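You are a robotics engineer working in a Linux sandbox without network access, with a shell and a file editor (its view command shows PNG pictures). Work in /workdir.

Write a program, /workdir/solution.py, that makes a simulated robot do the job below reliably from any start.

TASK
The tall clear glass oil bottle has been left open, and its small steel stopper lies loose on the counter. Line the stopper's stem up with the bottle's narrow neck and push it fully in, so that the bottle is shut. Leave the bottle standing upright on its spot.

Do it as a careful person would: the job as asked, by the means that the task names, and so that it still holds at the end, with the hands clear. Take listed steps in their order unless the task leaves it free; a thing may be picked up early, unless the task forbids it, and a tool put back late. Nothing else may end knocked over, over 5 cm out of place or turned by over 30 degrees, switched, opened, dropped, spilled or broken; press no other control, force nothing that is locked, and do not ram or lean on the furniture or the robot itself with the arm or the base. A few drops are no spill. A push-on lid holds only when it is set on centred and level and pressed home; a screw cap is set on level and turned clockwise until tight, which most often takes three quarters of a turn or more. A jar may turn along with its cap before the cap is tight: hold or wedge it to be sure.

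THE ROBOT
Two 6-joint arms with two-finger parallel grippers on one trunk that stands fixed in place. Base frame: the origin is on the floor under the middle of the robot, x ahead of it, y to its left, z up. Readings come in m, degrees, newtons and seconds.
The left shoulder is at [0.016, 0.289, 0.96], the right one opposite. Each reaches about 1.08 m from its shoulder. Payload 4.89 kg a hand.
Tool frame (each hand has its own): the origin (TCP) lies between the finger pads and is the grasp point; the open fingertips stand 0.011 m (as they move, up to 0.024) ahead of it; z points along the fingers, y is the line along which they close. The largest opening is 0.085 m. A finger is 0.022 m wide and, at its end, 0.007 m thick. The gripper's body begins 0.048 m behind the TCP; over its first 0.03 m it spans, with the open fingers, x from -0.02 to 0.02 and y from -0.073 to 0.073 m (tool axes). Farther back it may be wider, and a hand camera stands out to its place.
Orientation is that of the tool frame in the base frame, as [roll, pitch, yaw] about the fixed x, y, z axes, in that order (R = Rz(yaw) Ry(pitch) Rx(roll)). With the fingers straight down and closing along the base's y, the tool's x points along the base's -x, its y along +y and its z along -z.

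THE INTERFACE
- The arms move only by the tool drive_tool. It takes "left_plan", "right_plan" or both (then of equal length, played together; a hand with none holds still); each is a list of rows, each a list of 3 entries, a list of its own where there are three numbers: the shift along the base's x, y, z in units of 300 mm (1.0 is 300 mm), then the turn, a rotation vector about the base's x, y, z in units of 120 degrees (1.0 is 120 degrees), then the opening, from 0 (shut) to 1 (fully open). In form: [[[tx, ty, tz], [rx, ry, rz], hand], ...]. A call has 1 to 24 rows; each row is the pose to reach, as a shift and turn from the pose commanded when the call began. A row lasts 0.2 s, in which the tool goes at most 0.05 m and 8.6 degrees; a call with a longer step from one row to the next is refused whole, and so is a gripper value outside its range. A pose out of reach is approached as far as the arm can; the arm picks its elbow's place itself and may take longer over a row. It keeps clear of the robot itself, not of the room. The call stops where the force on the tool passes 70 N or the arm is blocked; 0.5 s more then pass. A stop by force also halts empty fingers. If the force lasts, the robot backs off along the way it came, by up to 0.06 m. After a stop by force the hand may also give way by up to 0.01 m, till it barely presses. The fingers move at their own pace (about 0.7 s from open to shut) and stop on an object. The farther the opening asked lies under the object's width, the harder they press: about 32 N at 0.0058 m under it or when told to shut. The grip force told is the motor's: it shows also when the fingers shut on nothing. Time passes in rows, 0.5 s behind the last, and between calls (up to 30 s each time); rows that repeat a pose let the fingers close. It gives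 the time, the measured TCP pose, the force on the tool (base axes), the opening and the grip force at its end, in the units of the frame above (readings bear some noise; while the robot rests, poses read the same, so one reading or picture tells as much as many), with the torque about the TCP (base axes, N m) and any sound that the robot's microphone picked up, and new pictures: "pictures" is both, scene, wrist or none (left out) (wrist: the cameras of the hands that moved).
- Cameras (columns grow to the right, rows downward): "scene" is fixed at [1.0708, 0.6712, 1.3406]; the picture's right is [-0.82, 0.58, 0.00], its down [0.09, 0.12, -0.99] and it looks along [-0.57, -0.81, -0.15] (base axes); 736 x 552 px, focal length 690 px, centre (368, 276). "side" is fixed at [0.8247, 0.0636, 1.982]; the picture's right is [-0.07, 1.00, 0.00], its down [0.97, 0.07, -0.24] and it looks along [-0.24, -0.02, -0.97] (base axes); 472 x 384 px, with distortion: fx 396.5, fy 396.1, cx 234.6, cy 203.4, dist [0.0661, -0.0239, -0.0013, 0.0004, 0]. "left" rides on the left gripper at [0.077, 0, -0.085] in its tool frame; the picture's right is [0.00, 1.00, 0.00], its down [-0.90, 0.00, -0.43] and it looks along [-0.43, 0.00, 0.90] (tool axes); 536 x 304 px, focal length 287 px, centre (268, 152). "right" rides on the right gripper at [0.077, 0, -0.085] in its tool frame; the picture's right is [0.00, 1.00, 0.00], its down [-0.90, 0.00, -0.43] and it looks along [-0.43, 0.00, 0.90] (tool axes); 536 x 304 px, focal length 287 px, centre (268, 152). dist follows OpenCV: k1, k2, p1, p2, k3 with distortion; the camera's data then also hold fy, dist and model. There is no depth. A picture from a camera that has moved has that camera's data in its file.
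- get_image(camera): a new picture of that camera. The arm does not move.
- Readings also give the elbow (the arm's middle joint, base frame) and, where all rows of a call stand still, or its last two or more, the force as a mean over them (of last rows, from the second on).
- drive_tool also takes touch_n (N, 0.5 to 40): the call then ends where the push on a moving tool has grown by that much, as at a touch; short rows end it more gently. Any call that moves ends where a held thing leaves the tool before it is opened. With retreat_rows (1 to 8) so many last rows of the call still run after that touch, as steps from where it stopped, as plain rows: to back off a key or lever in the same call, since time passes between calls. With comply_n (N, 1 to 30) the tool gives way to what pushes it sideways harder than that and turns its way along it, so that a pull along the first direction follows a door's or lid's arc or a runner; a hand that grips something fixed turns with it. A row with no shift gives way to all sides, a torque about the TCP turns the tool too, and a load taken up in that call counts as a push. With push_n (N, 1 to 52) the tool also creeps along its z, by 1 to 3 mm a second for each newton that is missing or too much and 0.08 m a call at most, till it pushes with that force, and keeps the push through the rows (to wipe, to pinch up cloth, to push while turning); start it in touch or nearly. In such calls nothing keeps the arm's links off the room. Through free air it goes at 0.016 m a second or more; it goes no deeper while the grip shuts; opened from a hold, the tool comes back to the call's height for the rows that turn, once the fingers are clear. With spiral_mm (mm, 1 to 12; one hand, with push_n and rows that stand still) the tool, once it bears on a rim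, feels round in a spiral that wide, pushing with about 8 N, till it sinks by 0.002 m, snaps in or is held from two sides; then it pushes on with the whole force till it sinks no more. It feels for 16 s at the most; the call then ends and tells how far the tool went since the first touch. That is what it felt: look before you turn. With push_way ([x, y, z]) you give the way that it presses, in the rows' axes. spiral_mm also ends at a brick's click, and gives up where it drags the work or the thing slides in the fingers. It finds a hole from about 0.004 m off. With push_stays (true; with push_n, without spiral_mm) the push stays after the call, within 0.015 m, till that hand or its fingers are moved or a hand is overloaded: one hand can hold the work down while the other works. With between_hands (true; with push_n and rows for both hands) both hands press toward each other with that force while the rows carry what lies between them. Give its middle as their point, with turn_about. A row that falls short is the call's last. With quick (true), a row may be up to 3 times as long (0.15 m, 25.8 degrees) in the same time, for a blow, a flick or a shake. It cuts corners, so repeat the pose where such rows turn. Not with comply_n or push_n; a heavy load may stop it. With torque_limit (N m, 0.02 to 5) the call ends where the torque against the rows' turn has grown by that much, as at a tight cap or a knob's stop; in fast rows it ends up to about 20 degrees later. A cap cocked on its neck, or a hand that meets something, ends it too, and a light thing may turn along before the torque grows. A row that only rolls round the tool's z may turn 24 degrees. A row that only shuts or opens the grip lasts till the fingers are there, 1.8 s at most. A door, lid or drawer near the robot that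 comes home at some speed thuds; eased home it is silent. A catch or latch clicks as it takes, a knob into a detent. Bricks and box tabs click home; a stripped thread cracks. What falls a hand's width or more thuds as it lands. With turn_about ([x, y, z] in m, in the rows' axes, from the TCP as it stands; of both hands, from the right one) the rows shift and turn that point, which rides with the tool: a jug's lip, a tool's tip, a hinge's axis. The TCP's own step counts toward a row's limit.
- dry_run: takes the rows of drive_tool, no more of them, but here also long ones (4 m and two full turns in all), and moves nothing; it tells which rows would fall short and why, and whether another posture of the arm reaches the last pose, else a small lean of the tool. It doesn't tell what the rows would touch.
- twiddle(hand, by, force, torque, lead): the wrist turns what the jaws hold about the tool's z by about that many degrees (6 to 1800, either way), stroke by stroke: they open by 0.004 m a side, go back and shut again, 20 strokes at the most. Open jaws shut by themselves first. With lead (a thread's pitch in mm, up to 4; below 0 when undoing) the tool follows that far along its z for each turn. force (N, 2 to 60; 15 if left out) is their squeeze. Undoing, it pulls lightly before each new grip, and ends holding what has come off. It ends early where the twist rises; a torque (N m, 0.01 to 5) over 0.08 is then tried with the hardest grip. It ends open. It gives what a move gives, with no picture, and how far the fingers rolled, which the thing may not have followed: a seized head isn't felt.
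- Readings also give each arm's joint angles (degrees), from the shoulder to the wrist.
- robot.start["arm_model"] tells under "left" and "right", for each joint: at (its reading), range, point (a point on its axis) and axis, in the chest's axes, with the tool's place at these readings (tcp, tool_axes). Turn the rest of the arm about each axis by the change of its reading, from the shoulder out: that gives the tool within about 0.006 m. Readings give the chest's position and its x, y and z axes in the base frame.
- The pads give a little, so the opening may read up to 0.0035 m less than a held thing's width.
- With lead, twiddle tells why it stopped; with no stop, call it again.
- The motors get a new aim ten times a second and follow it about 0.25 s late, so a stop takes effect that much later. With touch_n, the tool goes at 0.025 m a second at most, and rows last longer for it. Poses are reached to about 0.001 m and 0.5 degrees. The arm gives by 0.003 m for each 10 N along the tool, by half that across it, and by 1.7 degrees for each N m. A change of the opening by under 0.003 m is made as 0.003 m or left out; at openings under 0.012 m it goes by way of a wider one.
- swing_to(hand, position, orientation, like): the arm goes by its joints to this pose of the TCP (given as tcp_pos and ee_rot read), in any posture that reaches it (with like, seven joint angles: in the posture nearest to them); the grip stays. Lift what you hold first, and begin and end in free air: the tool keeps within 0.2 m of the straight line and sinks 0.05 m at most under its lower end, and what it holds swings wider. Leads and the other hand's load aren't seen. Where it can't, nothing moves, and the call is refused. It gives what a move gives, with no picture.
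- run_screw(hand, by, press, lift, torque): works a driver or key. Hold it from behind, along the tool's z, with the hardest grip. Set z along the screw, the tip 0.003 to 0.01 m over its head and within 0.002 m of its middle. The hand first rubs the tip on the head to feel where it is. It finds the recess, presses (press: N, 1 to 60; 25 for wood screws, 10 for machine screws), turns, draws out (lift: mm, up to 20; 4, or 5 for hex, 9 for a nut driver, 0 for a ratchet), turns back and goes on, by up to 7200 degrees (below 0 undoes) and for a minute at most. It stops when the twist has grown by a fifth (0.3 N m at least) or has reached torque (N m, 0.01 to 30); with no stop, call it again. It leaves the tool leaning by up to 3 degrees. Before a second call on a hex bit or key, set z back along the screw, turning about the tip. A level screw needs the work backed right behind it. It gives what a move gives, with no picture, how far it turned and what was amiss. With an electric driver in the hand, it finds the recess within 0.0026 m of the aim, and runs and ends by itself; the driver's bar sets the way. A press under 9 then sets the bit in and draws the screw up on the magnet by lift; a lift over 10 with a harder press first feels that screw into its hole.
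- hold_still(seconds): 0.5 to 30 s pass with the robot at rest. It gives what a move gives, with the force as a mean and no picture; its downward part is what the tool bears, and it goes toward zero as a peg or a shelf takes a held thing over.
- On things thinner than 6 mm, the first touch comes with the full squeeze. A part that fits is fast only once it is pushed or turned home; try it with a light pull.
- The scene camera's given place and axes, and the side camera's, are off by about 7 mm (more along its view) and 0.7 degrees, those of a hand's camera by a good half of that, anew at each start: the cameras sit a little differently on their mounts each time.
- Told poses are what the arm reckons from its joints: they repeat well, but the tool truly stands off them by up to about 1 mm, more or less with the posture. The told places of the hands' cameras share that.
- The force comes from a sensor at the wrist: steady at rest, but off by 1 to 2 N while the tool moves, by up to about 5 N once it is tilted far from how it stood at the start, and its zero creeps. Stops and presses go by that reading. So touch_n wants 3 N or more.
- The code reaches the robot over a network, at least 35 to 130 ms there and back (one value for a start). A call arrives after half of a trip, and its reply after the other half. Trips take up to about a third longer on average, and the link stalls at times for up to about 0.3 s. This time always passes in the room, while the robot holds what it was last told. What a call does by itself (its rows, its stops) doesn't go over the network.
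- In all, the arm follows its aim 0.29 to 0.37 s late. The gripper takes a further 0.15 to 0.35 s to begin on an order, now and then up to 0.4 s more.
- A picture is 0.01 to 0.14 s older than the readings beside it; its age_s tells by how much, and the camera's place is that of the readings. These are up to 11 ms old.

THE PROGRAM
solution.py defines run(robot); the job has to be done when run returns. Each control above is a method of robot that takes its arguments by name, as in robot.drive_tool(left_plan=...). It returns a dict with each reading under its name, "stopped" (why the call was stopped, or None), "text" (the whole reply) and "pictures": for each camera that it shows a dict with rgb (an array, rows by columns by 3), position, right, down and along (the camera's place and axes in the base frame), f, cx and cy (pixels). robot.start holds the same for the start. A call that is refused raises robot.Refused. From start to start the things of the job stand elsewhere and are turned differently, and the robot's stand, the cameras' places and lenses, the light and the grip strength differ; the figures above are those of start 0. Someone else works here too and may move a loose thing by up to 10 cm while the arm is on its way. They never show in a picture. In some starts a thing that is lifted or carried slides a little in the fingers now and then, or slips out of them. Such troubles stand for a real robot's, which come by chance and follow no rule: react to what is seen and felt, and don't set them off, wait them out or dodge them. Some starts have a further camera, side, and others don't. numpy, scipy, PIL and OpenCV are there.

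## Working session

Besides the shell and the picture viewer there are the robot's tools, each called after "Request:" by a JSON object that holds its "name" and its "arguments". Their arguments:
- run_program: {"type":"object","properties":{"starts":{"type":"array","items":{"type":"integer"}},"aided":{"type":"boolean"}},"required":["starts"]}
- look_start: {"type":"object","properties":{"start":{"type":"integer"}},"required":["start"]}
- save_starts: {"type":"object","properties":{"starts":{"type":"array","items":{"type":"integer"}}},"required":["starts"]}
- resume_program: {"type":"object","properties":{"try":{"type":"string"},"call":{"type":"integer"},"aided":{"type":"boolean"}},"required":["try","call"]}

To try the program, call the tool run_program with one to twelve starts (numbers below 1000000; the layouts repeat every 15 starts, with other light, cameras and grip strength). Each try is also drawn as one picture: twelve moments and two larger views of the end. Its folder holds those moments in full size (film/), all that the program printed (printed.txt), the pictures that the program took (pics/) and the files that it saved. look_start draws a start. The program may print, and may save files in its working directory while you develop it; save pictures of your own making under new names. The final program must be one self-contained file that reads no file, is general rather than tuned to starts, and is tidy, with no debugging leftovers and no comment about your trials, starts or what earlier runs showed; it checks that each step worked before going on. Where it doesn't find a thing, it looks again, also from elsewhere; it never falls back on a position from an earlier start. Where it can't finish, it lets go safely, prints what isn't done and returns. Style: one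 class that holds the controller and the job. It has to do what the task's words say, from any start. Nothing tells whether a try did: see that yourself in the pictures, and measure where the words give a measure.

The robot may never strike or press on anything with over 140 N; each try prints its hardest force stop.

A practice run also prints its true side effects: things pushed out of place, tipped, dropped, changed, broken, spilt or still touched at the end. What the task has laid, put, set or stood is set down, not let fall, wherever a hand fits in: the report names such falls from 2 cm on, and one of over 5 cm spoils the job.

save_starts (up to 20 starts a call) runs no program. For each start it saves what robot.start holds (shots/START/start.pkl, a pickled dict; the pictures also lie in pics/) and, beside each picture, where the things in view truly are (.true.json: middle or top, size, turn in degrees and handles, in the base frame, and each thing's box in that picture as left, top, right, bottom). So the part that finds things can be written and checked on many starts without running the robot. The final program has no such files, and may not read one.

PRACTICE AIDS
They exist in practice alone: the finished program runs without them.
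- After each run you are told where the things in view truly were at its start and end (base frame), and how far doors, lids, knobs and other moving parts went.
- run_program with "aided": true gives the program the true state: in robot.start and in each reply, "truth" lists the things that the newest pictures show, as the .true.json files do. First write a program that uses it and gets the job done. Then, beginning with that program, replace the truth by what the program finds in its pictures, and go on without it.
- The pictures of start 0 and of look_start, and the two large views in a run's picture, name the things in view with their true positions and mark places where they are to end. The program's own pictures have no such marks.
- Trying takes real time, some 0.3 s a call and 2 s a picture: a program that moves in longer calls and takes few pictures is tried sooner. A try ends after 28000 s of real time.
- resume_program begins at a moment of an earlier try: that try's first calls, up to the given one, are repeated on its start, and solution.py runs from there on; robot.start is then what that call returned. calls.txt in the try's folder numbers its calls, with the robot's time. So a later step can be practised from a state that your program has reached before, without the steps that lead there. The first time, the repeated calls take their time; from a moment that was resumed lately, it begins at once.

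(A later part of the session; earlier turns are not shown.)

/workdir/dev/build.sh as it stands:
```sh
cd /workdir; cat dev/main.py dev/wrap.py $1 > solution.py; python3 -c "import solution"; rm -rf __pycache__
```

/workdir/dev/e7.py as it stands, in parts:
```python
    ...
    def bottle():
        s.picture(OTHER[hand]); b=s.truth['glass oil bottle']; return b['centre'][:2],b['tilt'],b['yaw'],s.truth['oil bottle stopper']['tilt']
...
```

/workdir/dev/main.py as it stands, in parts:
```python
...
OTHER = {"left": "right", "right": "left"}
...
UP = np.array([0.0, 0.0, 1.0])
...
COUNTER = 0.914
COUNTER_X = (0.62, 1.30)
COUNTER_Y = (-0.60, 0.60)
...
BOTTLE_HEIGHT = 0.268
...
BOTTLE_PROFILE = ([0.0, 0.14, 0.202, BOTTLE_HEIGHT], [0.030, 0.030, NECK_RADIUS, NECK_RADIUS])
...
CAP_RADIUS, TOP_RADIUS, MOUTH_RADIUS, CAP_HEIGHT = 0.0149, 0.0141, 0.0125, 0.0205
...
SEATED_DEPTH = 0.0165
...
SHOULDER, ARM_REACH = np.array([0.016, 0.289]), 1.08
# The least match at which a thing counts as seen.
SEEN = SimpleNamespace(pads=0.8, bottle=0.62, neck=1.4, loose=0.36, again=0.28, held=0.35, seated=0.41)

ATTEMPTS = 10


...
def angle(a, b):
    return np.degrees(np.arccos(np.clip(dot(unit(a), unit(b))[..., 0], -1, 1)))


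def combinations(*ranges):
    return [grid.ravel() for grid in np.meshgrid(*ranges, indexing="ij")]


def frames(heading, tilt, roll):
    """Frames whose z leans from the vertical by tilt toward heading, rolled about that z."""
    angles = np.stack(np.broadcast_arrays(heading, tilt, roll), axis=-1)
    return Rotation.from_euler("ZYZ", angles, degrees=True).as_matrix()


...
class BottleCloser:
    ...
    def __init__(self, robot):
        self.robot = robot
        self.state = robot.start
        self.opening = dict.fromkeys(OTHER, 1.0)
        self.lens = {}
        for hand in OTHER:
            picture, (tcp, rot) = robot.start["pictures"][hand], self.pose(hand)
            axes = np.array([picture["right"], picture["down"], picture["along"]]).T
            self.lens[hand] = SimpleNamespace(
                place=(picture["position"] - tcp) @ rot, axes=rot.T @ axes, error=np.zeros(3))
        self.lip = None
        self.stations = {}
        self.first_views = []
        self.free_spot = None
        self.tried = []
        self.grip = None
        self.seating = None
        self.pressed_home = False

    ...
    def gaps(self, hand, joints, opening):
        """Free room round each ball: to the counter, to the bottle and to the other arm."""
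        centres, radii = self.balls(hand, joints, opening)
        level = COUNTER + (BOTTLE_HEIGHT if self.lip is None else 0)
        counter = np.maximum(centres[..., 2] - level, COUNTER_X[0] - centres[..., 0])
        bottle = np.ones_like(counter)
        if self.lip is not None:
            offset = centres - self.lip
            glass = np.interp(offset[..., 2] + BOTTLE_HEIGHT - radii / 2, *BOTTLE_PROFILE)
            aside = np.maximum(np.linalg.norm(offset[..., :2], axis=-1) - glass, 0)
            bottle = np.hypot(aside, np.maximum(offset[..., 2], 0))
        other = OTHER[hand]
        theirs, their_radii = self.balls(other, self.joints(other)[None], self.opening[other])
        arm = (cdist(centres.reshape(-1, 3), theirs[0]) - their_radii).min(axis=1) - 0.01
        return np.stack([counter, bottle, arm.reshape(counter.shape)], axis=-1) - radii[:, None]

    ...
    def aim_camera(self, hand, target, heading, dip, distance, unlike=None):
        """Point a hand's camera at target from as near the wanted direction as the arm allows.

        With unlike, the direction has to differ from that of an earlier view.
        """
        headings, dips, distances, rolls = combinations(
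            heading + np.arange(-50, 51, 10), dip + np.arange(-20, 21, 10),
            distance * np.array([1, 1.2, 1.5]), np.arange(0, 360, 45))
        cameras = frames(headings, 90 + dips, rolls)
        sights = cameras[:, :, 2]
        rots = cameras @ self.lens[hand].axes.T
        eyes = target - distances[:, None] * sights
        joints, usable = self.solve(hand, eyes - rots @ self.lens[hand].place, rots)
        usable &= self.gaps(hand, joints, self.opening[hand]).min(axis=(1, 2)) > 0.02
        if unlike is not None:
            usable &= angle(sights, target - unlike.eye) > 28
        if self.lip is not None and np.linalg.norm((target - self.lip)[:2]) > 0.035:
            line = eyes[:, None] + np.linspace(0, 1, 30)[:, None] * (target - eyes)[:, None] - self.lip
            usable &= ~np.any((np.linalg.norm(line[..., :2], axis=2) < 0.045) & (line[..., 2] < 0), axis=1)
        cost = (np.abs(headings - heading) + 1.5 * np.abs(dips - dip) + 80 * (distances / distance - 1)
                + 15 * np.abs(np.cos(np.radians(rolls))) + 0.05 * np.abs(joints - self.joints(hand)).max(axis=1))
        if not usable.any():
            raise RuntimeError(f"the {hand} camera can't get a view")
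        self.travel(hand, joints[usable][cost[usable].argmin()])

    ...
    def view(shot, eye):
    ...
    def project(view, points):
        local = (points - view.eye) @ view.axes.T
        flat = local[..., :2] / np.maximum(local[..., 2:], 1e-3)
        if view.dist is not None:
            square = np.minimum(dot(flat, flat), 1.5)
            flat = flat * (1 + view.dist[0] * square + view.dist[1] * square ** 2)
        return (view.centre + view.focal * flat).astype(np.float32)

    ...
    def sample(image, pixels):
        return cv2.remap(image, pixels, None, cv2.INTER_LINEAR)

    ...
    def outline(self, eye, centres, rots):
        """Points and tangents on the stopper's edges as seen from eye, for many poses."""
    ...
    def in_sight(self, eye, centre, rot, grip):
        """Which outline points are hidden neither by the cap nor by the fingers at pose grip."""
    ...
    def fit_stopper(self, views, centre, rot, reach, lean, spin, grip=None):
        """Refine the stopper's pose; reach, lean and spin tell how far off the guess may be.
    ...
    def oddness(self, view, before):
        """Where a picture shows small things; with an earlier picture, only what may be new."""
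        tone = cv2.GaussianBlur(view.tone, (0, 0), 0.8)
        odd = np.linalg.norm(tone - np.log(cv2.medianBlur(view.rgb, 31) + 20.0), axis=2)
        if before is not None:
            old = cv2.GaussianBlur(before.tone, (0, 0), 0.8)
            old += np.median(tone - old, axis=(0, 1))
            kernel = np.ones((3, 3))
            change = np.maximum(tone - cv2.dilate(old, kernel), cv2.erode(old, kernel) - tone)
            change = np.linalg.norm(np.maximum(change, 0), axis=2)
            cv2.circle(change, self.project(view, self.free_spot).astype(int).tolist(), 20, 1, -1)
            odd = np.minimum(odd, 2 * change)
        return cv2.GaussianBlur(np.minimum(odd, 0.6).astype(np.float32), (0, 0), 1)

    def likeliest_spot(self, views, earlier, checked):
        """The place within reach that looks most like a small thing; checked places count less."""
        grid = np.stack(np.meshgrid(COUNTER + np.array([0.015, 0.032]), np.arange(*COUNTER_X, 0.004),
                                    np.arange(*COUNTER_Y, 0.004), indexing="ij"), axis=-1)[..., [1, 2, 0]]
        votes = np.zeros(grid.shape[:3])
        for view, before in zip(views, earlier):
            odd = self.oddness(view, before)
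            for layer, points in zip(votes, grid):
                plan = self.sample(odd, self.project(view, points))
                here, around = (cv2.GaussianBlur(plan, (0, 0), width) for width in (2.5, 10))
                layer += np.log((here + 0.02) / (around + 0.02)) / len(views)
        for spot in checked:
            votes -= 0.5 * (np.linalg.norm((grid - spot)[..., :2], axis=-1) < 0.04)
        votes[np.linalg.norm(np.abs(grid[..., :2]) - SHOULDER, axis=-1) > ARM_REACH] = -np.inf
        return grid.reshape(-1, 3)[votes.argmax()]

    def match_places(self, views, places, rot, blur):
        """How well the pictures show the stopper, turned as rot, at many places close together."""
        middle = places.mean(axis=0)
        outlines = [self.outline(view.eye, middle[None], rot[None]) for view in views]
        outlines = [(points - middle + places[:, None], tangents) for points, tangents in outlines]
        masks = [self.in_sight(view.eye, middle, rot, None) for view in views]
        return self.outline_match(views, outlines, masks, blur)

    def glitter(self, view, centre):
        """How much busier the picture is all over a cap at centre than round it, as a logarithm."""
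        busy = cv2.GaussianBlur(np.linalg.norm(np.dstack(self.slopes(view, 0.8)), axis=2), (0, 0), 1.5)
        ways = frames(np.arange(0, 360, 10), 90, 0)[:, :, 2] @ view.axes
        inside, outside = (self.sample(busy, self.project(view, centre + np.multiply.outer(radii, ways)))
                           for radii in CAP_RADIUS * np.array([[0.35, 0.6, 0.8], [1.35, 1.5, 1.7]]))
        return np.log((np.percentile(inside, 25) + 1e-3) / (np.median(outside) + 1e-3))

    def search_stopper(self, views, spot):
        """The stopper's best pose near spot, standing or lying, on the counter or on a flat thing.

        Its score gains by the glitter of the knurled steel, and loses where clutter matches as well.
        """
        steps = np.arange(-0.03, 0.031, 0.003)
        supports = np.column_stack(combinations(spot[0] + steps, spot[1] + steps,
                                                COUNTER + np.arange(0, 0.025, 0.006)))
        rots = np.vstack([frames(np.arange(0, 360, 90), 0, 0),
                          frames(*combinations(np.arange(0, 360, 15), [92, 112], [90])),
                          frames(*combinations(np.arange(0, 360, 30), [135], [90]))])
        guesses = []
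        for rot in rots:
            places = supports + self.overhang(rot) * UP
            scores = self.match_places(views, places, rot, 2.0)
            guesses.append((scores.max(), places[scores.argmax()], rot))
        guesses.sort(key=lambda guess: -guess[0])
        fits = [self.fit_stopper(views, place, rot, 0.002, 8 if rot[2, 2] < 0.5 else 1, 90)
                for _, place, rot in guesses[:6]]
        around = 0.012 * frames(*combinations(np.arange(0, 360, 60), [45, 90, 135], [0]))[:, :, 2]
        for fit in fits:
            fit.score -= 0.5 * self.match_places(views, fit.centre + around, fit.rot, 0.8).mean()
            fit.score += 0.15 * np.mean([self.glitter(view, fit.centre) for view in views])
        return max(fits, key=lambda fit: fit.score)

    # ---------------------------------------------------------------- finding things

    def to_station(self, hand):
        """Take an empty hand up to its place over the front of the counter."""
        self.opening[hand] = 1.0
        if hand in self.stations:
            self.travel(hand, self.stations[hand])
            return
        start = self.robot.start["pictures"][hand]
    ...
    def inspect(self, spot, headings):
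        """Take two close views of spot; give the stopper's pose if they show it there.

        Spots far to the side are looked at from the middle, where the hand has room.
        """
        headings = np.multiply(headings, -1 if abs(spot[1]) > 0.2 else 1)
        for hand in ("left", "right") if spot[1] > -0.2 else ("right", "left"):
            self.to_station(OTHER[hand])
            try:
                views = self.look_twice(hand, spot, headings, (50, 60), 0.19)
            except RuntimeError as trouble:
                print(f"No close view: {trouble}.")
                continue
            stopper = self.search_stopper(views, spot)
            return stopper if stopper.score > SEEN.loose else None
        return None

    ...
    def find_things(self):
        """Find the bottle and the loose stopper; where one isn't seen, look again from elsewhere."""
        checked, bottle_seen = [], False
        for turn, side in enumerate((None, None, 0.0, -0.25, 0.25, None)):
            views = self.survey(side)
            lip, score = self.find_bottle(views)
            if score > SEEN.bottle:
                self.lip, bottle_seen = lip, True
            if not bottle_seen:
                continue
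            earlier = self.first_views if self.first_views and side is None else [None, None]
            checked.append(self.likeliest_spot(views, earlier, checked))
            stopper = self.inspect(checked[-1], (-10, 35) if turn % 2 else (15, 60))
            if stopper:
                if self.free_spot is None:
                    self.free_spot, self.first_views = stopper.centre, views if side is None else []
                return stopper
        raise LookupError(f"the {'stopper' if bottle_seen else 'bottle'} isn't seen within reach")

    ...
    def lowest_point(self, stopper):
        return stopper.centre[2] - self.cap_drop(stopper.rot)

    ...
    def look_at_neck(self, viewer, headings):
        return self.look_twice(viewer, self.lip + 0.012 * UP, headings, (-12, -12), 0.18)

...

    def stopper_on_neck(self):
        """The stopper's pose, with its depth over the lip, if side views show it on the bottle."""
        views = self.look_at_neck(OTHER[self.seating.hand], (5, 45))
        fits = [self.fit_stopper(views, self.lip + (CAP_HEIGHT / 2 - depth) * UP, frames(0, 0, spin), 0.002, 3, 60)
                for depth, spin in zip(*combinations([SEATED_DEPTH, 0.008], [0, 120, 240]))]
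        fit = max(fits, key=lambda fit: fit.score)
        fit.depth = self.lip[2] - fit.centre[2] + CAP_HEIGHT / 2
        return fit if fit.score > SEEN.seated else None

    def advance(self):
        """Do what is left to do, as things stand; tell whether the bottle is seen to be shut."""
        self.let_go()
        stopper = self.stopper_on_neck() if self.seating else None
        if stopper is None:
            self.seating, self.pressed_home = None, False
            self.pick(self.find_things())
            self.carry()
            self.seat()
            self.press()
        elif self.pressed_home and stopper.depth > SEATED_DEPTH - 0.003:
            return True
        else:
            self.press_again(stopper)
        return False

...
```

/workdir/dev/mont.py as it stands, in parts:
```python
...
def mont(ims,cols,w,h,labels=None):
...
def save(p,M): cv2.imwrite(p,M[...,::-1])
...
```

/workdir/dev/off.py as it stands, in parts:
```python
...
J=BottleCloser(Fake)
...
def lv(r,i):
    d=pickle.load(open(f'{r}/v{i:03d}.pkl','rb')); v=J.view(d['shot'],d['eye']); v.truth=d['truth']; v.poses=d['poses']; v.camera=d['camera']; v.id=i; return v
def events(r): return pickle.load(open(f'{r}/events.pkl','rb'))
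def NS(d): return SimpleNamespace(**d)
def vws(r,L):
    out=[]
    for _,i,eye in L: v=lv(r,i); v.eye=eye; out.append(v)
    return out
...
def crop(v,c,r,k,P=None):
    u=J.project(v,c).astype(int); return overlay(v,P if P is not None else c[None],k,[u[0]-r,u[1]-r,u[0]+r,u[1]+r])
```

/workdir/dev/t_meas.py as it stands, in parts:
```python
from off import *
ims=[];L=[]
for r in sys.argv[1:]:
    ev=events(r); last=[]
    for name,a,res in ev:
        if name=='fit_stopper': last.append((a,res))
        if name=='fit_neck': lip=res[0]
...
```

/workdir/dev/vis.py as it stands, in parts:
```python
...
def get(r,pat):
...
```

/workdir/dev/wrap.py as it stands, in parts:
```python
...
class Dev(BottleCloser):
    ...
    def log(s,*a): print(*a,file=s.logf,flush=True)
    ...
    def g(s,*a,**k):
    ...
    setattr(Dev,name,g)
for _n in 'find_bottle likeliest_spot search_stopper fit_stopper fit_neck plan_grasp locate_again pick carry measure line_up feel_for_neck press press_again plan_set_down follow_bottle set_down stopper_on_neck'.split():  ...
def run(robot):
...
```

View /workdir/dev/z.png

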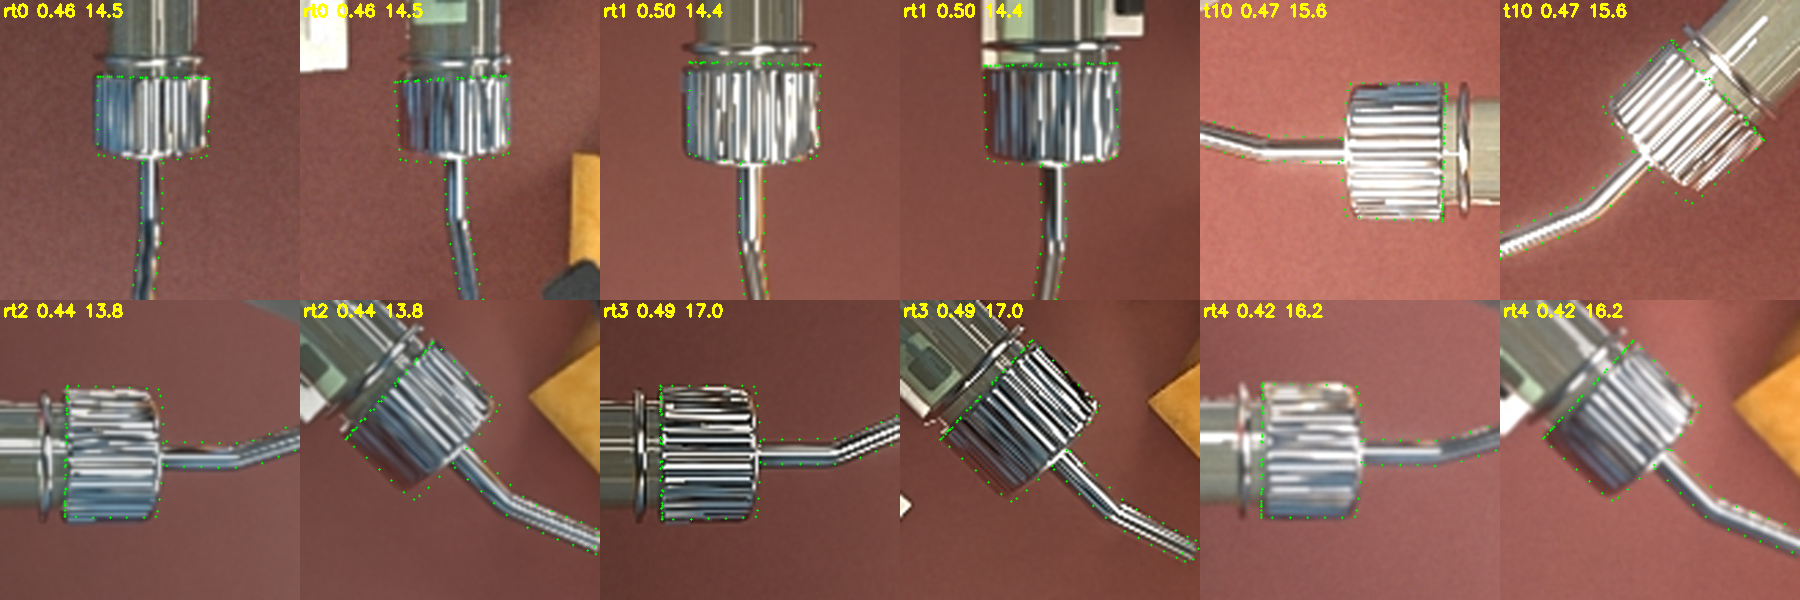

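```bash
cd /workdir; python3 - <<'E'
p='dev/main.py'; s=open(p).read()
def rep(a,b,n=1):
    global s
    assert s.count(a)==n,(s.count(a),a)
    s=s.replace(a,b)
def between(a,b,new):
    global s
    i=s.index(a); j=s.index(b,i)
    s=s[:i]+new+s[j:]
rep('''    def search_stopper(self, views, spot):
        """The stopper's best pose near spot, standing or lying, on the counter or on a flat thing.

        Its score gains by the glitter of the knurled steel, and loses where clutter matches as well.
        """
''','''    def true_stopper(self, views, fits):
        """The best of some fits, if it shows the glitter of knurled steel and isn't mere clutter."""
        around = 0.012 * frames(*combinations(np.arange(0, 360, 60), [45, 90, 135], [0]))[:, :, 2]
        scores = [fit.score - 0.5 * self.match_places(views, fit.centre + around, fit.rot, 0.8).mean()
                  + 0.15 * np.mean([self.glitter(view, fit.centre) for view in views]) for fit in fits]
        self.dbg = max(scores)
        return fits[np.argmax(scores)] if max(scores) > SEEN.stopper else None

    def search_stopper(self, views, spot):
        """The stopper's pose, if it stands or lies near spot, on the counter or on a flat thing."""
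''')
between('''        fits = [self.fit_stopper(views, place, rot, 0.002, 8''','''    # ---------------------------------------------------------------- finding things''','''        return self.true_stopper(views, [self.fit_stopper(views, place, rot, 0.002, 8 if rot[2, 2] < 0.5 else 1, 90)
                                         for _, place, rot in guesses[:6]])

''')
rep('''            stopper = self.search_stopper(views, spot)
            return stopper if stopper.score > SEEN.loose else None
''','''            return self.search_stopper(views, spot)
''')
rep("loose=0.36, again=0.28, held=0.35, seated=0.41","stopper=0.36, again=0.28, held=0.35")
between('''    def stopper_on_neck''','''    def advance''','''    def stopper_on_neck(self):
        """The stopper's pose, if side views show it on the bottle."""
        views = self.look_at_neck(OTHER[self.seating.hand], (5, 45))
        return self.true_stopper(views, [
            self.fit_stopper(views, self.lip + (CAP_HEIGHT / 2 - depth) * UP, frames(0, 0, spin), 0.002, 3, 60)
            for depth, spin in zip(*combinations([SEATED_DEPTH, 0.008], [0, 120, 240]))])

''')
rep("stopper.depth > SEATED_DEPTH - 0.003:","self.lip[2] - self.lowest_point(stopper) > SEATED_DEPTH - 0.004:")
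open(p,'w').write(s)
E
cat > dev/z.py <<'E'
from off import *
J.seating=SimpleNamespace(hand='left')
T=[];F=[]
for r in sorted(glob.glob('runs/01[6-9]_*')):
    ev=events(r); n=len(glob.glob(r+'/v0*.pkl')); first=True
    for name,a,res in ev:
        if name=='fit_neck':
            J.lip=res[0]
            if first:
                first=False; V=vws(r,a[0]); J.look_at_neck=lambda *a:V; J.stopper_on_neck(); F.append(round(J.dbg,2))
    if ev[-1][0]=='stopper_on_neck' and ev[-1][2]:
        V=[lv(r,n-2),lv(r,n-1)]; J.look_at_neck=lambda *a:V; s=J.stopper_on_neck(); T.append(round(J.dbg,2))
print(*sorted(T)); print(*sorted(F))
E
python3 dev/z.py; cat > dev/t_vote.py <<'E'
from off import *
r=sys.argv[1]; ims=[]
for i in map(int,sys.argv[2:]):
    v=lv(r,i); ims.append(cv2.resize(v.rgb,None,fx=1.7,fy=1.7,interpolation=cv2.INTER_CUBIC))
save('dev/z.png',mont(ims,2,911,517,[str(i) for i in sys.argv[2:]]))
E
python3 dev/t_vote.py runs/019_start8 7 8 13 14
```

```text
0.65 0.65 0.66 0.66 0.67 0.68 0.71 0.72 0.73 0.73 0.74 0.75 0.75 0.76 0.78 0.82 0.83 0.84 0.85 0.85
0.29 0.3 0.31 0.31 0.32 0.33 0.33 0.34 0.34 0.34 0.34 0.34 0.35 0.37 0.38 0.38 0.38 0.39 0.41 0.41 0.45
```

View /workdir/dev/z.png

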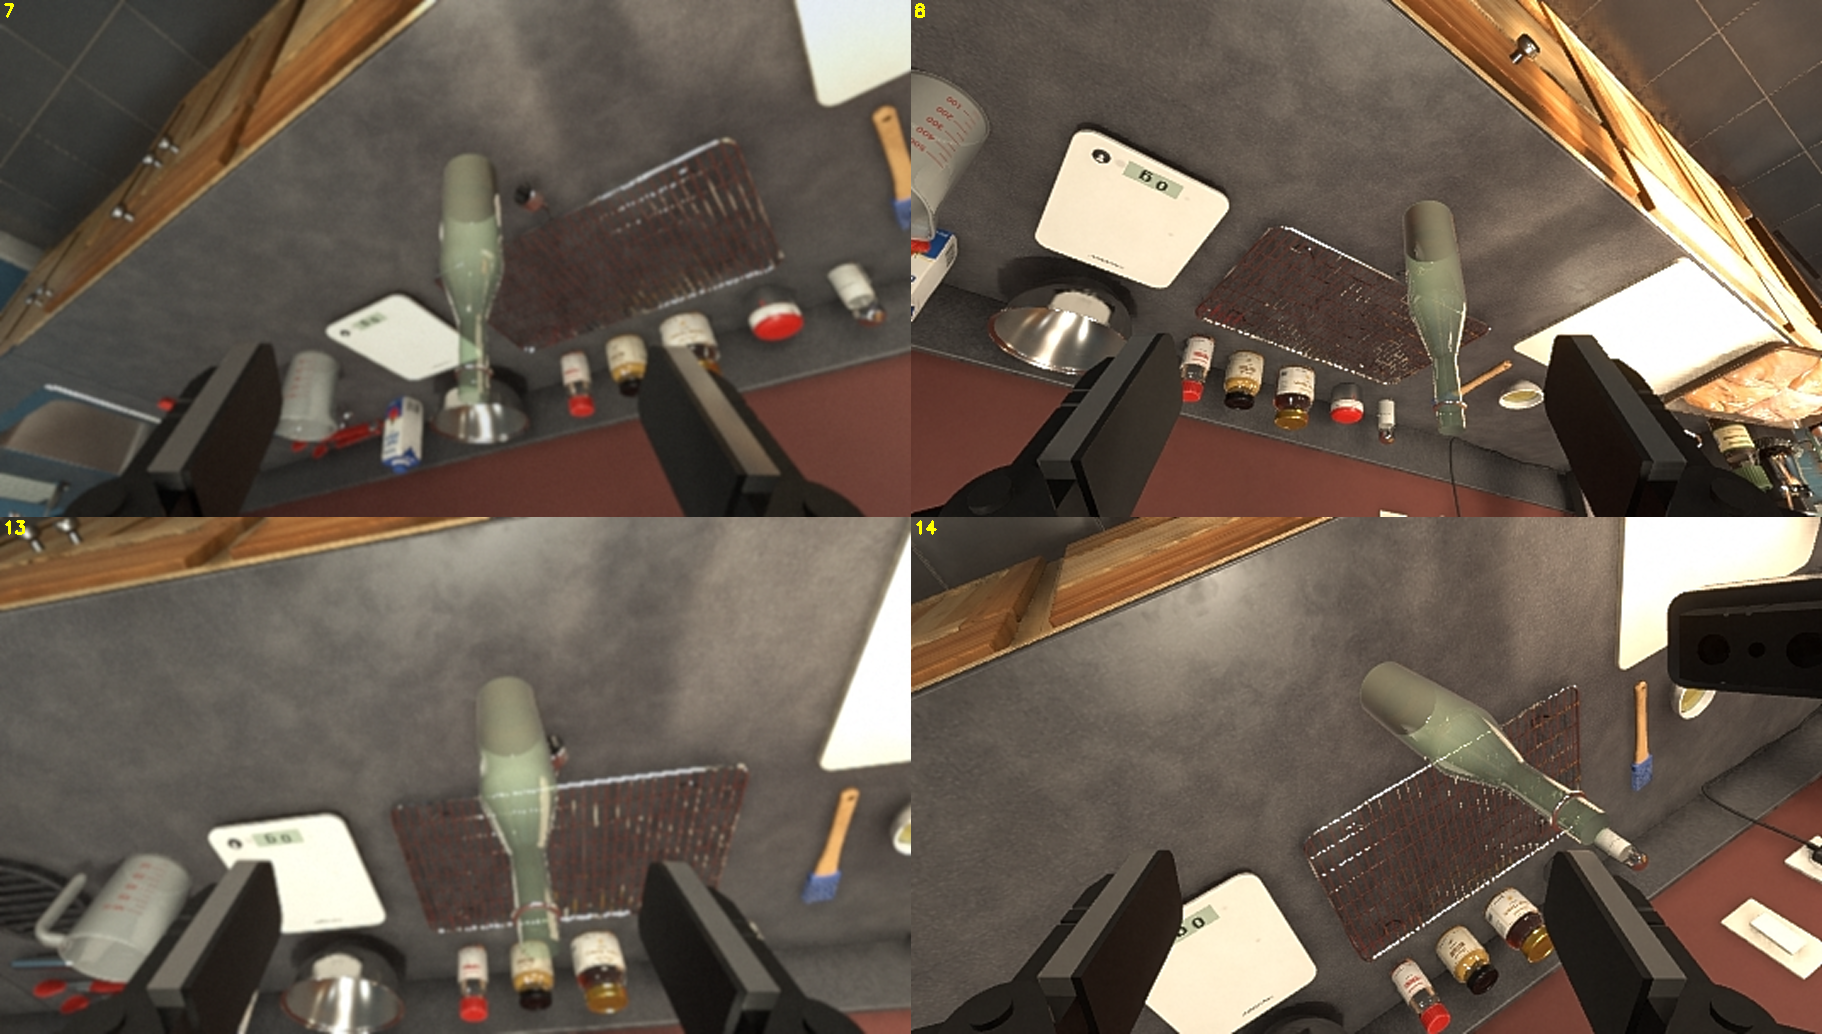

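```bash
cd /workdir; python3 - <<'E'
p='dev/main.py'; s=open(p).read()
def rep(a,b,n=1):
    global s
    assert s.count(a)==n,(s.count(a),a)
    s=s.replace(a,b)
rep("def true_stopper(self, views, fits):","def true_stopper(self, views, fits, least):")
rep("if max(scores) > SEEN.stopper else","if max(scores) > least else")
rep('''        return self.true_stopper(views, [self.fit_stopper(views, place, rot, 0.002, 8 if rot[2, 2] < 0.5 else 1, 90)
                                         for _, place, rot in guesses[:6]])
''','''        fits = [self.fit_stopper(views, place, rot, 0.002, 8 if rot[2, 2] < 0.5 else 1, 90)
                for _, place, rot in guesses[:6]]
        return self.true_stopper(views, fits, SEEN.loose)
''')
rep('''        return self.true_stopper(views, [
            self.fit_stopper(views, self.lip + (CAP_HEIGHT / 2 - depth) * UP, frames(0, 0, spin), 0.002, 3, 60)
            for depth, spin in zip(*combinations([SEATED_DEPTH, 0.008], [0, 120, 240]))])
''','''        fits = [self.fit_stopper(views, self.lip + (CAP_HEIGHT / 2 - depth) * UP, frames(0, 0, spin), 0.002, 3, 60)
                for depth, spin in zip(*combinations([SEATED_DEPTH, 0.008], [0, 120, 240]))]
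        return self.true_stopper(views, fits, SEEN.seated)
''')
rep("stopper=0.36, again=0.28, held=0.35","loose=0.36, again=0.28, held=0.35, seated=0.52")
rep('''            odd = np.minimum(odd, 2 * change)
''','''            odd = np.minimum(odd, 2 * change)
        for height in np.linspace(0.02, BOTTLE_HEIGHT, 30):
            middle = self.lip + (height - BOTTLE_HEIGHT) * UP
            size = np.interp(height, *BOTTLE_PROFILE) * view.focal[0] / ((middle - view.eye) @ view.axes[2])
            cv2.circle(odd, self.project(view, middle).astype(int).tolist(), int(abs(size)) + 2, 0, -1)
''')
rep('''Where a picture shows small things; with an earlier picture, only what may be new.''','''Where a picture shows small things beside the bottle; with an earlier picture, only new ones.''')
rep('''        if self.lip is not None and np.linalg.norm((target - self.lip)[:2]) > 0.035:
            line = eyes[:, None] + np.linspace(0, 1, 30)[:, None] * (target - eyes)[:, None] - self.lip
            usable &= ~np.any((np.linalg.norm(line[..., :2], axis=2) < 0.045) & (line[..., 2] < 0), axis=1)
''','''        if self.lip is not None:
            line = eyes[:, None] + np.linspace(0, 1, 30)[:, None] * (target - eyes)[:, None] - self.lip
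            aside = np.linalg.norm(line[..., :2], axis=2)
            usable &= ~np.any((aside < np.minimum(aside[:, -1:] - 0.003, 0.045)) & (line[..., 2] < 0), axis=1)
''')
rep('''        return grid.reshape(-1, 3)[votes.argmax()]''','''        self.dbg = grid, votes
        return grid.reshape(-1, 3)[votes.argmax()]''')
open(p,'w').write(s)
E
cat > dev/t_votes.py <<'E'
from off import *
for r in sorted(sum([glob.glob(p) for p in sys.argv[1:]],[])):
    ev=events(r); J.free_spot=None
    for i,(name,a,res) in enumerate(ev):
        if name=='find_bottle' and res[1]>.62: J.lip=res[0]
        if name=='search_stopper' and J.free_spot is None and res and res['score']>.3: J.free_spot=res['centre']
        if name=='likeliest_spot':
            V=vws(r,a[0]); E=[None,None] if a[1][0] is None else vws(r,a[1])
            t=None
            for k in range(V[0].id,V[0].id+8):
                try: t=t or lv(r,k).truth.get('oil bottle stopper')
                except FileNotFoundError: pass
            sp=J.likeliest_spot(V,E,[]); g,vo=J.dbg
            if t is None: print(r[5:],V[0].id,'none',sp[:2],vo.max().round(2)); continue
            d=np.linalg.norm((g-t['centre'])[...,:2],axis=-1); far=np.where(d>.06,vo,-9); j=np.unravel_index(far.argmax(),far.shape)
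            print(r[5:],V[0].id,'diff' if E[0] else 'gen ','true %.2f'%vo[d<.04].max(),'other %.2f'%far.max(),g[j][:2],'<<<' if far.max()>vo[d<.04].max() else '')
E
python3 dev/t_votes.py 'runs/019_start[8134]' 'runs/018_start8' 'runs/017_start[34]' | head -80
```

```text
017_start3 2 gen  true 1.12 other 0.85 [ 1.02 -0.16] 
017_start3 7 diff true 1.09 other 0.80 [ 1.04 -0.13] 
017_start3 12 diff true 0.97 other 0.65 [ 1.05 -0.13] 
017_start3 17 diff true 1.03 other 0.67 [0.68 0.13] 
017_start3 21 diff true 1.05 other 0.58 [ 1.06 -0.45] 
017_start3 25 diff true 1.00 other 0.56 [1.06 0.44] 
017_start3 30 diff true 0.99 other 0.61 [0.68 0.13] 
017_start3 34 diff true 0.95 other 0.57 [0.68 0.01] 
017_start3 38 diff true 0.90 other 0.69 [ 0.69 -0.01] 
017_start3 42 diff true 1.03 other 0.54 [ 0.9  -0.09] 
017_start4 2 gen  true 1.11 other 0.93 [1.01 0.38] 
017_start4 7 diff true 1.01 other 0.79 [1.   0.38] 
017_start4 12 diff true 1.08 other 0.72 [1.07 0.28] 
017_start4 17 diff true 1.13 other 0.78 [1.02 0.21] 
017_start4 22 diff true 1.02 other 0.72 [ 1.05 -0.04] 
017_start4 27 diff true 0.73 other 1.03 [ 1.06 -0.34] <<<
017_start4 30 diff true 0.75 other 1.01 [ 1.06 -0.34] <<<
017_start4 35 diff true 0.68 other 0.98 [ 1.06 -0.34] <<<
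017_start4 40 diff true 0.76 other 0.97 [ 1.08 -0.34] <<<
017_start4 45 diff true 0.70 other 0.97 [ 1.09 -0.34] <<<
018_start8 2 gen  true 1.13 other 0.87 [1.06 0.43] 
018_start8 7 diff true 0.94 other 0.97 [0.99 0.39] <<<
018_start8 11 diff true 0.78 other 0.75 [0.96 0.38] 
018_start8 15 gen  true 1.09 other 1.09 [0.97 0.37] 
018_start8 19 gen  true 0.35 other 0.95 [ 0.99 -0.3 ] <<<
018_start8 23 gen  true 1.09 other 1.06 [0.98 0.39] 
018_start8 27 diff true 0.74 other 0.65 [0.65 0.05] 
019_start1 2 gen  true 1.09 other 0.89 [ 1.04 -0.3 ] 
019_start1 7 diff true 1.16 other 0.96 [ 1.02 -0.17] 
019_start3 2 gen  true 1.11 other 0.86 [ 1.03 -0.16] 
019_start3 7 diff true 1.30 other 0.66 [ 1.01 -0.02] 
019_start3 12 diff true 1.29 other 0.57 [0.96 0.43] 
019_start3 17 diff true 1.29 other 0.62 [1.02 0.37] 
019_start3 22 diff true 1.27 other 0.49 [ 0.87 -0.07] 
019_start3 29 diff true 1.23 other 0.44 [1.04 0.16] 
019_start4 2 gen  true 1.13 other 0.93 [1.01 0.38] 
019_start4 7 diff true 1.29 other 0.73 [0.89 0.37] 
019_start4 15 diff true 1.29 other 0.90 [1.01 0.21] 
019_start4 21 diff true 1.21 other 0.83 [1.06 0.26] 
019_start8 2 gen  true 1.13 other 0.89 [1.07 0.43] 
019_start8 7 diff true 0.73 other 0.74 [ 0.97 -0.16] <<<
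019_start8 9 diff true 0.84 other 1.04 [0.98 0.28] <<<
019_start8 13 gen  true 0.10 other 1.10 [0.99 0.39] <<<
019_start8 17 gen  true 0.31 other 0.94 [ 0.99 -0.3 ] <<<
019_start8 21 gen  true 1.10 other 1.07 [0.98 0.39] 
019_start8 25 diff true 0.64 other 0.98 [0.98 0.39] <<<
```

```bash
cd /workdir; python3 - <<'E'
p='dev/main.py'; s=open(p).read()
def rep(a,b,n=1):
    global s
    assert s.count(a)==n,(s.count(a),a)
    s=s.replace(a,b)
rep('''            old = cv2.GaussianBlur(before.tone, (0, 0), 0.8)
''','''            corners = np.column_stack(combinations([0.8, 1.0], [-0.1, 0.1], [COUNTER]))
            warp = cv2.getPerspectiveTransform(self.project(before, corners), self.project(view, corners))
            old = cv2.warpPerspective(cv2.GaussianBlur(before.tone, (0, 0), 0.8), warp, odd.shape[::-1])
''')
rep("(here + 0.02) / (around + 0.02)","(here + FLOOR) / (around + FLOOR)")
rep("ATTEMPTS = 10","ATTEMPTS = 10\nFLOOR=0.02")
open(p,'w').write(s)
E
cat > dev/t_votes.py <<'E'
from off import *
import main
out=[]
FL=(.02,.05,.1,.2)
for r in sorted(sum([glob.glob(p) for p in sys.argv[1:]],[])):
    ev=events(r); J.free_spot=None; E=[None,None]; n=0
    for i,(name,a,res) in enumerate(ev):
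        if name=='find_bottle' and res[1]>.62: J.lip=res[0]
        if name=='search_stopper' and J.free_spot is None and res and res['score']>.3: J.free_spot=res['centre']; E=V
        if name=='likeliest_spot':
            V=vws(r,a[0]); t=None; n+=1
            if n>3 and r[-8:]!='9_start8' and r[-8:]!='8_start8' and r[-8:]!='7_start4': continue
            for k in range(V[0].id,V[0].id+8):
                try: t=t or lv(r,k).truth.get('oil bottle stopper')
                except FileNotFoundError: pass
            if t is None: continue
            m=[]
            for f in FL:
                main.FLOOR=f; sp=J.likeliest_spot(V,E,[]); g,vo=J.dbg
                d=np.linalg.norm((g-t['centre'])[...,:2],axis=-1); m.append((vo[d<.04].max(),np.where(d>.06,vo,-9).max()))
            out.append((r[5:],V[0].id,E[0] is not None,np.array(m)))
for diff in (False,True):
    M=np.array([o[3] for o in out if o[2]==diff]); R=M[...,0]/M[...,1]; print(diff,len(M),'ratio pct',np.percentile(R,[0,10,50],axis=0).round(2).tolist(),'true',np.median(M[...,0],0))
for o in out:
    R=o[3][:,0]/o[3][:,1]
    if R.min()<1.12: print(o[:3],R)
E
python3 dev/t_votes.py 'runs/01[5-9]_*'
```

```text
Traceback (most recent call last):
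  File "/workdir/dev/t_votes.py", line 9, in <module>
    if name=='search_stopper' and J.free_spot is None and res and res['score']>.3: J.free_spot=res['centre']; E=V
                                                                                                                ^
NameError: name 'V' is not defined
```

```bash
cd /workdir; python3 dev/t_votes.py 'runs/01[6-9]_*'
```

```text
False 29 ratio pct [[1.07, 1.03, 0.97, 0.91], [1.13, 1.1, 1.07, 1.0], [1.26, 1.22, 1.16, 1.09]] true [1.12 0.97 0.79 0.58]
True 50 ratio pct [[0.16, 0.27, 0.34, 0.35], [0.72, 0.71, 0.7, 0.68], [1.52, 1.71, 2.01, 2.04]] true [1.14 0.96 0.78 0.58]
('016_start20', 2, False) [1.26 1.2  1.14 1.07]
('016_start5', 2, False) [1.14 1.13 1.12 1.09]
('016_start7', 2, False) [1.16 1.14 1.11 1.04]
('017_start1', 2, False) [1.3  1.24 1.17 1.1 ]
('017_start10', 2, False) [1.08 1.04 0.99 0.93]
('017_start4', 2, False) [1.19 1.19 1.16 1.09]
('017_start4', 27, True) [0.69 0.69 0.68 0.67]
('017_start4', 30, True) [0.71 0.71 0.71 0.7 ]
('017_start4', 35, True) [0.72 0.71 0.7  0.68]
('017_start4', 40, True) [0.76 0.73 0.7  0.67]
('017_start4', 45, True) [0.78 0.76 0.73 0.7 ]
('017_start6', 2, False) [1.13 1.12 1.1  1.06]
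('017_start8', 2, False) [1.24 1.17 1.09 0.99]
('017_start8', 7, True) [1.16 1.12 1.07 1.14]
('018_start11', 2, False) [1.07 1.03 0.97 0.91]
('018_start13', 2, False) [1.21 1.18 1.15 1.11]
('018_start13', 6, False) [1.16 1.13 1.08 1.03]
('018_start14', 2, False) [1.27 1.22 1.17 1.11]
('018_start8', 2, False) [1.3  1.24 1.17 1.08]
('018_start8', 7, True) [0.85 1.01 1.2  1.26]
('018_start8', 11, True) [1.05 1.33 1.64 1.92]
('018_start8', 15, True) [1.11 1.14 1.17 1.2 ]
('018_start8', 19, True) [0.3  0.32 0.34 0.35]
('018_start8', 27, True) [1.1  1.35 1.52 1.7 ]
('019_start1', 2, False) [1.22 1.16 1.09 1.01]
('019_start10', 2, False) [1.13 1.1  1.06 1.  ]
('019_start3', 2, False) [1.28 1.22 1.16 1.09]
('019_start6', 2, False) [1.11 1.1  1.07 1.03]
('019_start8', 2, False) [1.27 1.22 1.15 1.08]
('019_start8', 7, True) [1.12 1.11 1.22 1.38]
('019_start8', 9, True) [0.97 1.08 1.16 1.24]
('019_start8', 13, True) [0.16 0.27 0.36 0.42]
('019_start8', 17, True) [0.32 0.35 0.37 0.4 ]
('019_start8', 21, True) [1.05 1.06 1.07 1.08]
('019_start8', 25, True) [1.18 1.14 1.1  1.18]
```

```bash
cd /workdir; python3 - <<'E'
p='dev/main.py'; s=open(p).read()
def rep(a,b,n=1):
    global s
    assert s.count(a)==n,(s.count(a),a)
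    s=s.replace(a,b)
def between(a,b,new):
    global s
    i=s.index(a); j=s.index(b,i)
    s=s[:i]+new+s[j:]
rep("\nFLOOR=0.02","")
between('''    def likeliest_spot''','''    def match_places''','''    def likeliest_spot(self, views, checked):
        """The place within reach that looks most like a small thing; far and checked places count less."""
        grid = np.stack(np.meshgrid(COUNTER + np.array([0.015, 0.032]), np.arange(*COUNTER_X, 0.004),
                                    np.arange(*COUNTER_Y, 0.004), indexing="ij"), axis=-1)[..., [1, 2, 0]]
        middle = self.lip if self.free_spot is None else (self.lip + self.free_spot) / 2
        votes = -1.5 * np.maximum(np.linalg.norm((grid - middle)[..., :2], axis=-1) - 0.25, 0)
        for view, before in zip(views, self.first_views):
            odd, floor = self.oddness(view, before), 0.02 if before is None else 0.08
            for layer, points in zip(votes, grid):
                plan = self.sample(odd, self.project(view, points))
                here, around = (cv2.GaussianBlur(plan, (0, 0), width) for width in (2.5, 10))
                layer += np.log((here + floor) / (around + floor)) / len(views)
        for spot in checked:
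            votes -= 0.4 * (np.linalg.norm((grid - spot)[..., :2], axis=-1) < 0.04)
        votes[np.linalg.norm(np.abs(grid[..., :2]) - SHOULDER, axis=-1) > ARM_REACH] = -np.inf
        return grid.reshape(-1, 3)[votes.argmax()]

''')
rep("self.first_views = []","self.first_views = [None, None]")
rep('''            earlier = self.first_views if self.first_views and side is None else [None, None]
            checked.append(self.likeliest_spot(views, earlier, checked))
''','''            checked.append(self.likeliest_spot(views, checked))
''')
rep("stopper.centre, views if side is None else []","stopper.centre, views")
rep("ATTEMPTS = 10","ATTEMPTS = 14")
open(p,'w').write(s)
E
sed -i 's/likeliest_spot search_stopper/likeliest_spot true_stopper search_stopper/; s/_short(r),f.\[/_short(r),(f"conf={s.dbg:.3f}" if name=="true_stopper" else ""),f'"'"'[/' dev/wrap.py; grep -n "conf=" dev/wrap.py; python3 dev/t_meas.py runs/019_start10 runs/019_start3 runs/019_start4
```

```text
47:        s.log(name,_short(a),'->',_short(r),(f"conf={s.dbg:.3f}" if name=="true_stopper" else ""),f'[{time.process_time()-t:.1f}s]')
runs/019_start10 36 [np.float64(0.48), np.float64(0.47), np.float64(0.47), np.float64(0.47)] [ 937.13    2.48 1238.65] [0.937, 0.002, 1.24] 3.0 3
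runs/019_start10 38 [np.float64(0.46), np.float64(0.45), np.float64(0.46), np.float64(0.47)] [ 932.78    2.15 1239.8 ] [0.933, 0.003, 1.239] 1.0 0
runs/019_start10 40 [np.float64(0.54), np.float64(0.53), np.float64(0.54), np.float64(0.53)] [ 930.68    8.07 1237.18] [0.933, 0.006, 1.238] 2.0 0
runs/019_start3 38 [np.float64(0.63), np.float64(0.62), np.float64(0.63), np.float64(0.63)] [ 916.89  133.49 1238.93] [0.917, 0.133, 1.24] 10.0 11
runs/019_start3 40 [np.float64(0.64), np.float64(0.64), np.float64(0.64), np.float64(0.64)] [ 914.89  135.29 1238.6 ] [0.915, 0.135, 1.24] 1.0 1
runs/019_start4 28 [np.float64(0.54), np.float64(0.56), np.float64(0.56), np.float64(0.53)] [ 922.29  182.78 1236.58] [0.924, 0.184, 1.237] 7.0 7
runs/019_start4 30 [np.float64(0.57), np.float64(0.57), np.float64(0.56), np.float64(0.56)] [ 923.38  186.02 1239.22] [0.924, 0.186, 1.24] 0.0 1
```

```bash
cd /workdir; python3 - <<'E'
import sys; sys.path.insert(0,'dev')
from off import *
r='runs/019_start10'; ims=[];L=[]
ev=events(r); fs=[(a,res) for n,a,res in ev if n=='fit_stopper' and len(a)>6]
for k in range(0,len(fs),4):
    a,res=max(fs[k:k+4],key=lambda x:x[1]['score']); st=NS(res)
    for v in vws(r,a[0]):
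        P=J.outline(v.eye,st.centre[None],st.rot[None])[0][0][J.in_sight(v.eye,st.centre,st.rot,a[6])]
        ims.append(crop(v,st.centre,65,3,P)); L.append(f'{v.id} {st.score:.2f}')
    print((st.centre+st.rot[:,2]*.0213),angle(st.rot[:,2],UP),v.truth.get('oil bottle stopper'))
save('dev/z.png',mont(ims,4,390,390,L))
E
grep "^plan_grasp\|^locate\|^plan_set\|^set_down" runs/019_start10/log.txt | sed 's/(.*->//' | cut -c1-200; grep -A24 "^line_up" runs/019_start10/log.txt | grep drive | head -24 | cut -c1-150
```

```text
[ 0.94 -0.    1.25] 0.08920875166875855 {'name': 'oil bottle stopper', 'centre': [0.937, 0.0, 1.197], 'size': [0.03, 0.03, 0.063], 'yaw': 129.0, 'tilt': 178, 'foot_top_z': [1.165, 1.229]}
[0.94 0.   1.24] 3.094184889646442 {'name': 'oil bottle stopper', 'centre': [0.937, 0.002, 1.24], 'size': [0.03, 0.03, 0.063], 'yaw': -53.0, 'tilt': 3, 'foot_top_z': [1.208, 1.272]}
[0.93 0.   1.24] 1.2369871871186209 {'name': 'oil bottle stopper', 'centre': [0.933, 0.003, 1.239], 'size': [0.03, 0.03, 0.063], 'yaw': -53.0, 'tilt': 0, 'foot_top_z': [1.208, 1.271]}
[0.93 0.01 1.24] 2.439156363417303 {'name': 'oil bottle stopper', 'centre': [0.933, 0.006, 1.238], 'size': [0.03, 0.03, 0.063], 'yaw': -53.0, 'tilt': 0, 'foot_top_z': [1.207, 1.27]}
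plan_grasp  {hand=left tcp=[ 0.8938 -0.1166  0.9413] rot=z[ 0.717 -0.404 -0.568] before=[ 24.  52.   0.  66. 173.  85. 167.] cost=15.16 skew=6.132} [1.7s]
locate_again  {centre=[ 0.9013 -0.1176  0.9243] rot=z[-0.     0.002  1.   ] score=0.5509} [0.2s]
plan_grasp  {hand=left tcp=[ 0.9526 -0.1621  0.9423] rot=z[ 0.644 -0.424 -0.637] before=[ 24.  64.   0.  39. 152.  83. 164.] cost=81.49 skew=15.4} [2.7s]
locate_again  {centre=[ 0.9527 -0.1629  0.9319] rot=z[ 0.497 -0.745 -0.445] score=0.3856} [0.2s]
plan_set_down  [ 21.  57.   0.  52. 163.  75. 169.] [0.2s]
set_down  None [0.8s]
plan_grasp  {hand=right tcp=[ 0.8899 -0.1266  0.9425] rot=z[ 0.07   0.121 -0.99 ] before=[ 9. 55.  0. 30. 90. 84. 39.] cost=43.25 skew=0.5511} [3.0s]
locate_again  {centre=[ 0.8941 -0.1262  0.932 ] rot=z[-0.813  0.343  0.47 ] score=0.3905} [0.2s]
plan_set_down  [ -2.  48.   0.  70. 152.  37. 130.] [0.2s]
set_down  None [0.8s]
plan_grasp  {hand=right tcp=[ 0.9087 -0.1018  0.9387] rot=z[ 0.383  0.663 -0.643] before=[ -1.  44.   0.  72. 147.  48. 131.] cost=30.04 skew=1.19} [1.9s]
locate_again  {centre=[ 0.9147 -0.0969  0.9316] rot=z[-0.447 -0.817 -0.365] score=0.5754} [0.2s]
 drive left 11  209.1 [0.6518, 0.2072, 1.3017] [179.9, 24.8, 141.9] F [0.3, 0.4, -1.0] w 0.0853  
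 drive right 9  212.5 [0.9108, -0.1011, 1.0574] [173.7, -59.4, 68.4] F [0.8, -1.1, -0.4] w 0.0293  
 drive right 3 {'touch_n': 10} 216.0 [0.8971, -0.1245, 0.9955] [179.1, -60.0, 65.7] F [1.1, -0.7, -1.0] w 0.0293  
 drive right 17 {'touch_n': 3} 218.1 [0.8968, -0.1248, 0.9747] [179.1, -60.0, 65.7] F [1.3, -1.2, 0.6] w 0.0293 stopped in row 8 (right hand): the for
 drive right 1  219.4 [0.8968, -0.1247, 0.9747] [179.1, -60.0, 65.7] F [0.7, -0.9, -0.2] w 0.0548  
 drive right 4 {'touch_n': 10} 223.0 [0.8712, -0.1799, 1.0094] [179.1, -60.0, 65.8] F [0.9, -0.4, -1.3] w 0.0548  
 drive left 12  226.4 [0.8557, 0.0183, 1.211] [-179.1, 76.5, 175.9] F [-2.4, 0.3, -1.2] w 0.0853  
 drive left 7  229.3 [0.8764, 0.0657, 1.2119] [179.2, 76.6, 134.4] F [-2.9, -0.5, -0.5] w 0.0853  
 drive left 10  233.9 [0.652, 0.2079, 1.3013] [-179.9, 24.7, 142.0] F [-0.1, 0.7, -0.7] w 0.0847  
 drive right 24  239.4 [0.7013, -0.1981, 1.2651] [165.4, 25.1, -167.0] F [0.8, 0.6, -0.3] w 0.0847  
 drive right 4  241.0 [0.6527, -0.2085, 1.3016] [-180.0, 24.6, -141.7] F [0.3, -0.2, -0.1] w 0.0847  
 drive right 1  242.7 [0.6513, -0.2093, 1.302] [-179.7, 24.3, -141.6] F [1.2, -0.2, -0.5] w 0.0847  
 drive left 18  247.6 [0.8271, -0.0704, 1.0049] [141.4, -32.0, 61.0] F [-0.9, -0.2, -0.8] w 0.0853  
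 drive right 5 {'touch_n': 4} 313.9 [0.9244, -0.0018, 1.2012] [179.9, 64.5, -135.0] F [1.0, -0.7, -1.2] w 0.0293  
 drive right 1  314.9 [0.9245, -0.0028, 1.1982] [179.9, 64.5, -135.0] F [1.3, -1.5, -0.8] w 0.0293  
 drive right 6 {'touch_n': 4} 316.5 [0.9242, -0.003, 1.1959] [179.9, 64.5, -135.0] F [1.6, -0.8, 0.1] w 0.0293 stopped in row 5 (right hand): the forc
 drive right 1  317.4 [0.9242, -0.001, 1.1978] [179.9, 64.5, -135.0] F [1.3, -2.1, -0.9] w 0.0293  
 drive right 6 {'touch_n': 4} 319.0 [0.9239, -0.0016, 1.1961] [180.0, 64.5, -135.0] F [1.2, -1.5, -0.3] w 0.0293 stopped in row 5 (right hand): the fo
 drive right 1  319.9 [0.9251, -0.0015, 1.1977] [179.9, 64.5, -135.0] F [0.9, -1.6, -1.3] w 0.0293  
 drive right 6 {'touch_n': 4} 321.4 [0.9249, -0.0018, 1.1959] [179.9, 64.5, -135.0] F [1.7, -1.3, 0.0] w 0.0293 stopped in row 4 (right hand): the for
 drive right 1  322.4 [0.9238, -0.0017, 1.1977] [179.9, 64.5, -135.0] F [1.1, -1.4, -1.8] w 0.0293  
 drive right 6 {'touch_n': 4} 323.9 [0.9233, -0.0025, 1.1958] [180.0, 64.5, -135.0] F [1.4, -1.0, -0.2] w 0.0293 stopped in row 5 (right hand): the fo
 drive right 1  324.8 [0.9255, -0.0022, 1.1979] [179.9, 64.5, -135.0] F [1.0, -1.6, -1.4] w 0.0293  
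 drive right 6 {'touch_n': 4} 326.4 [0.9252, -0.0025, 1.1959] [179.9, 64.5, -135.0] F [0.7, -1.4, -0.7] w 0.0293 stopped in row 5 (right hand): the fo
```

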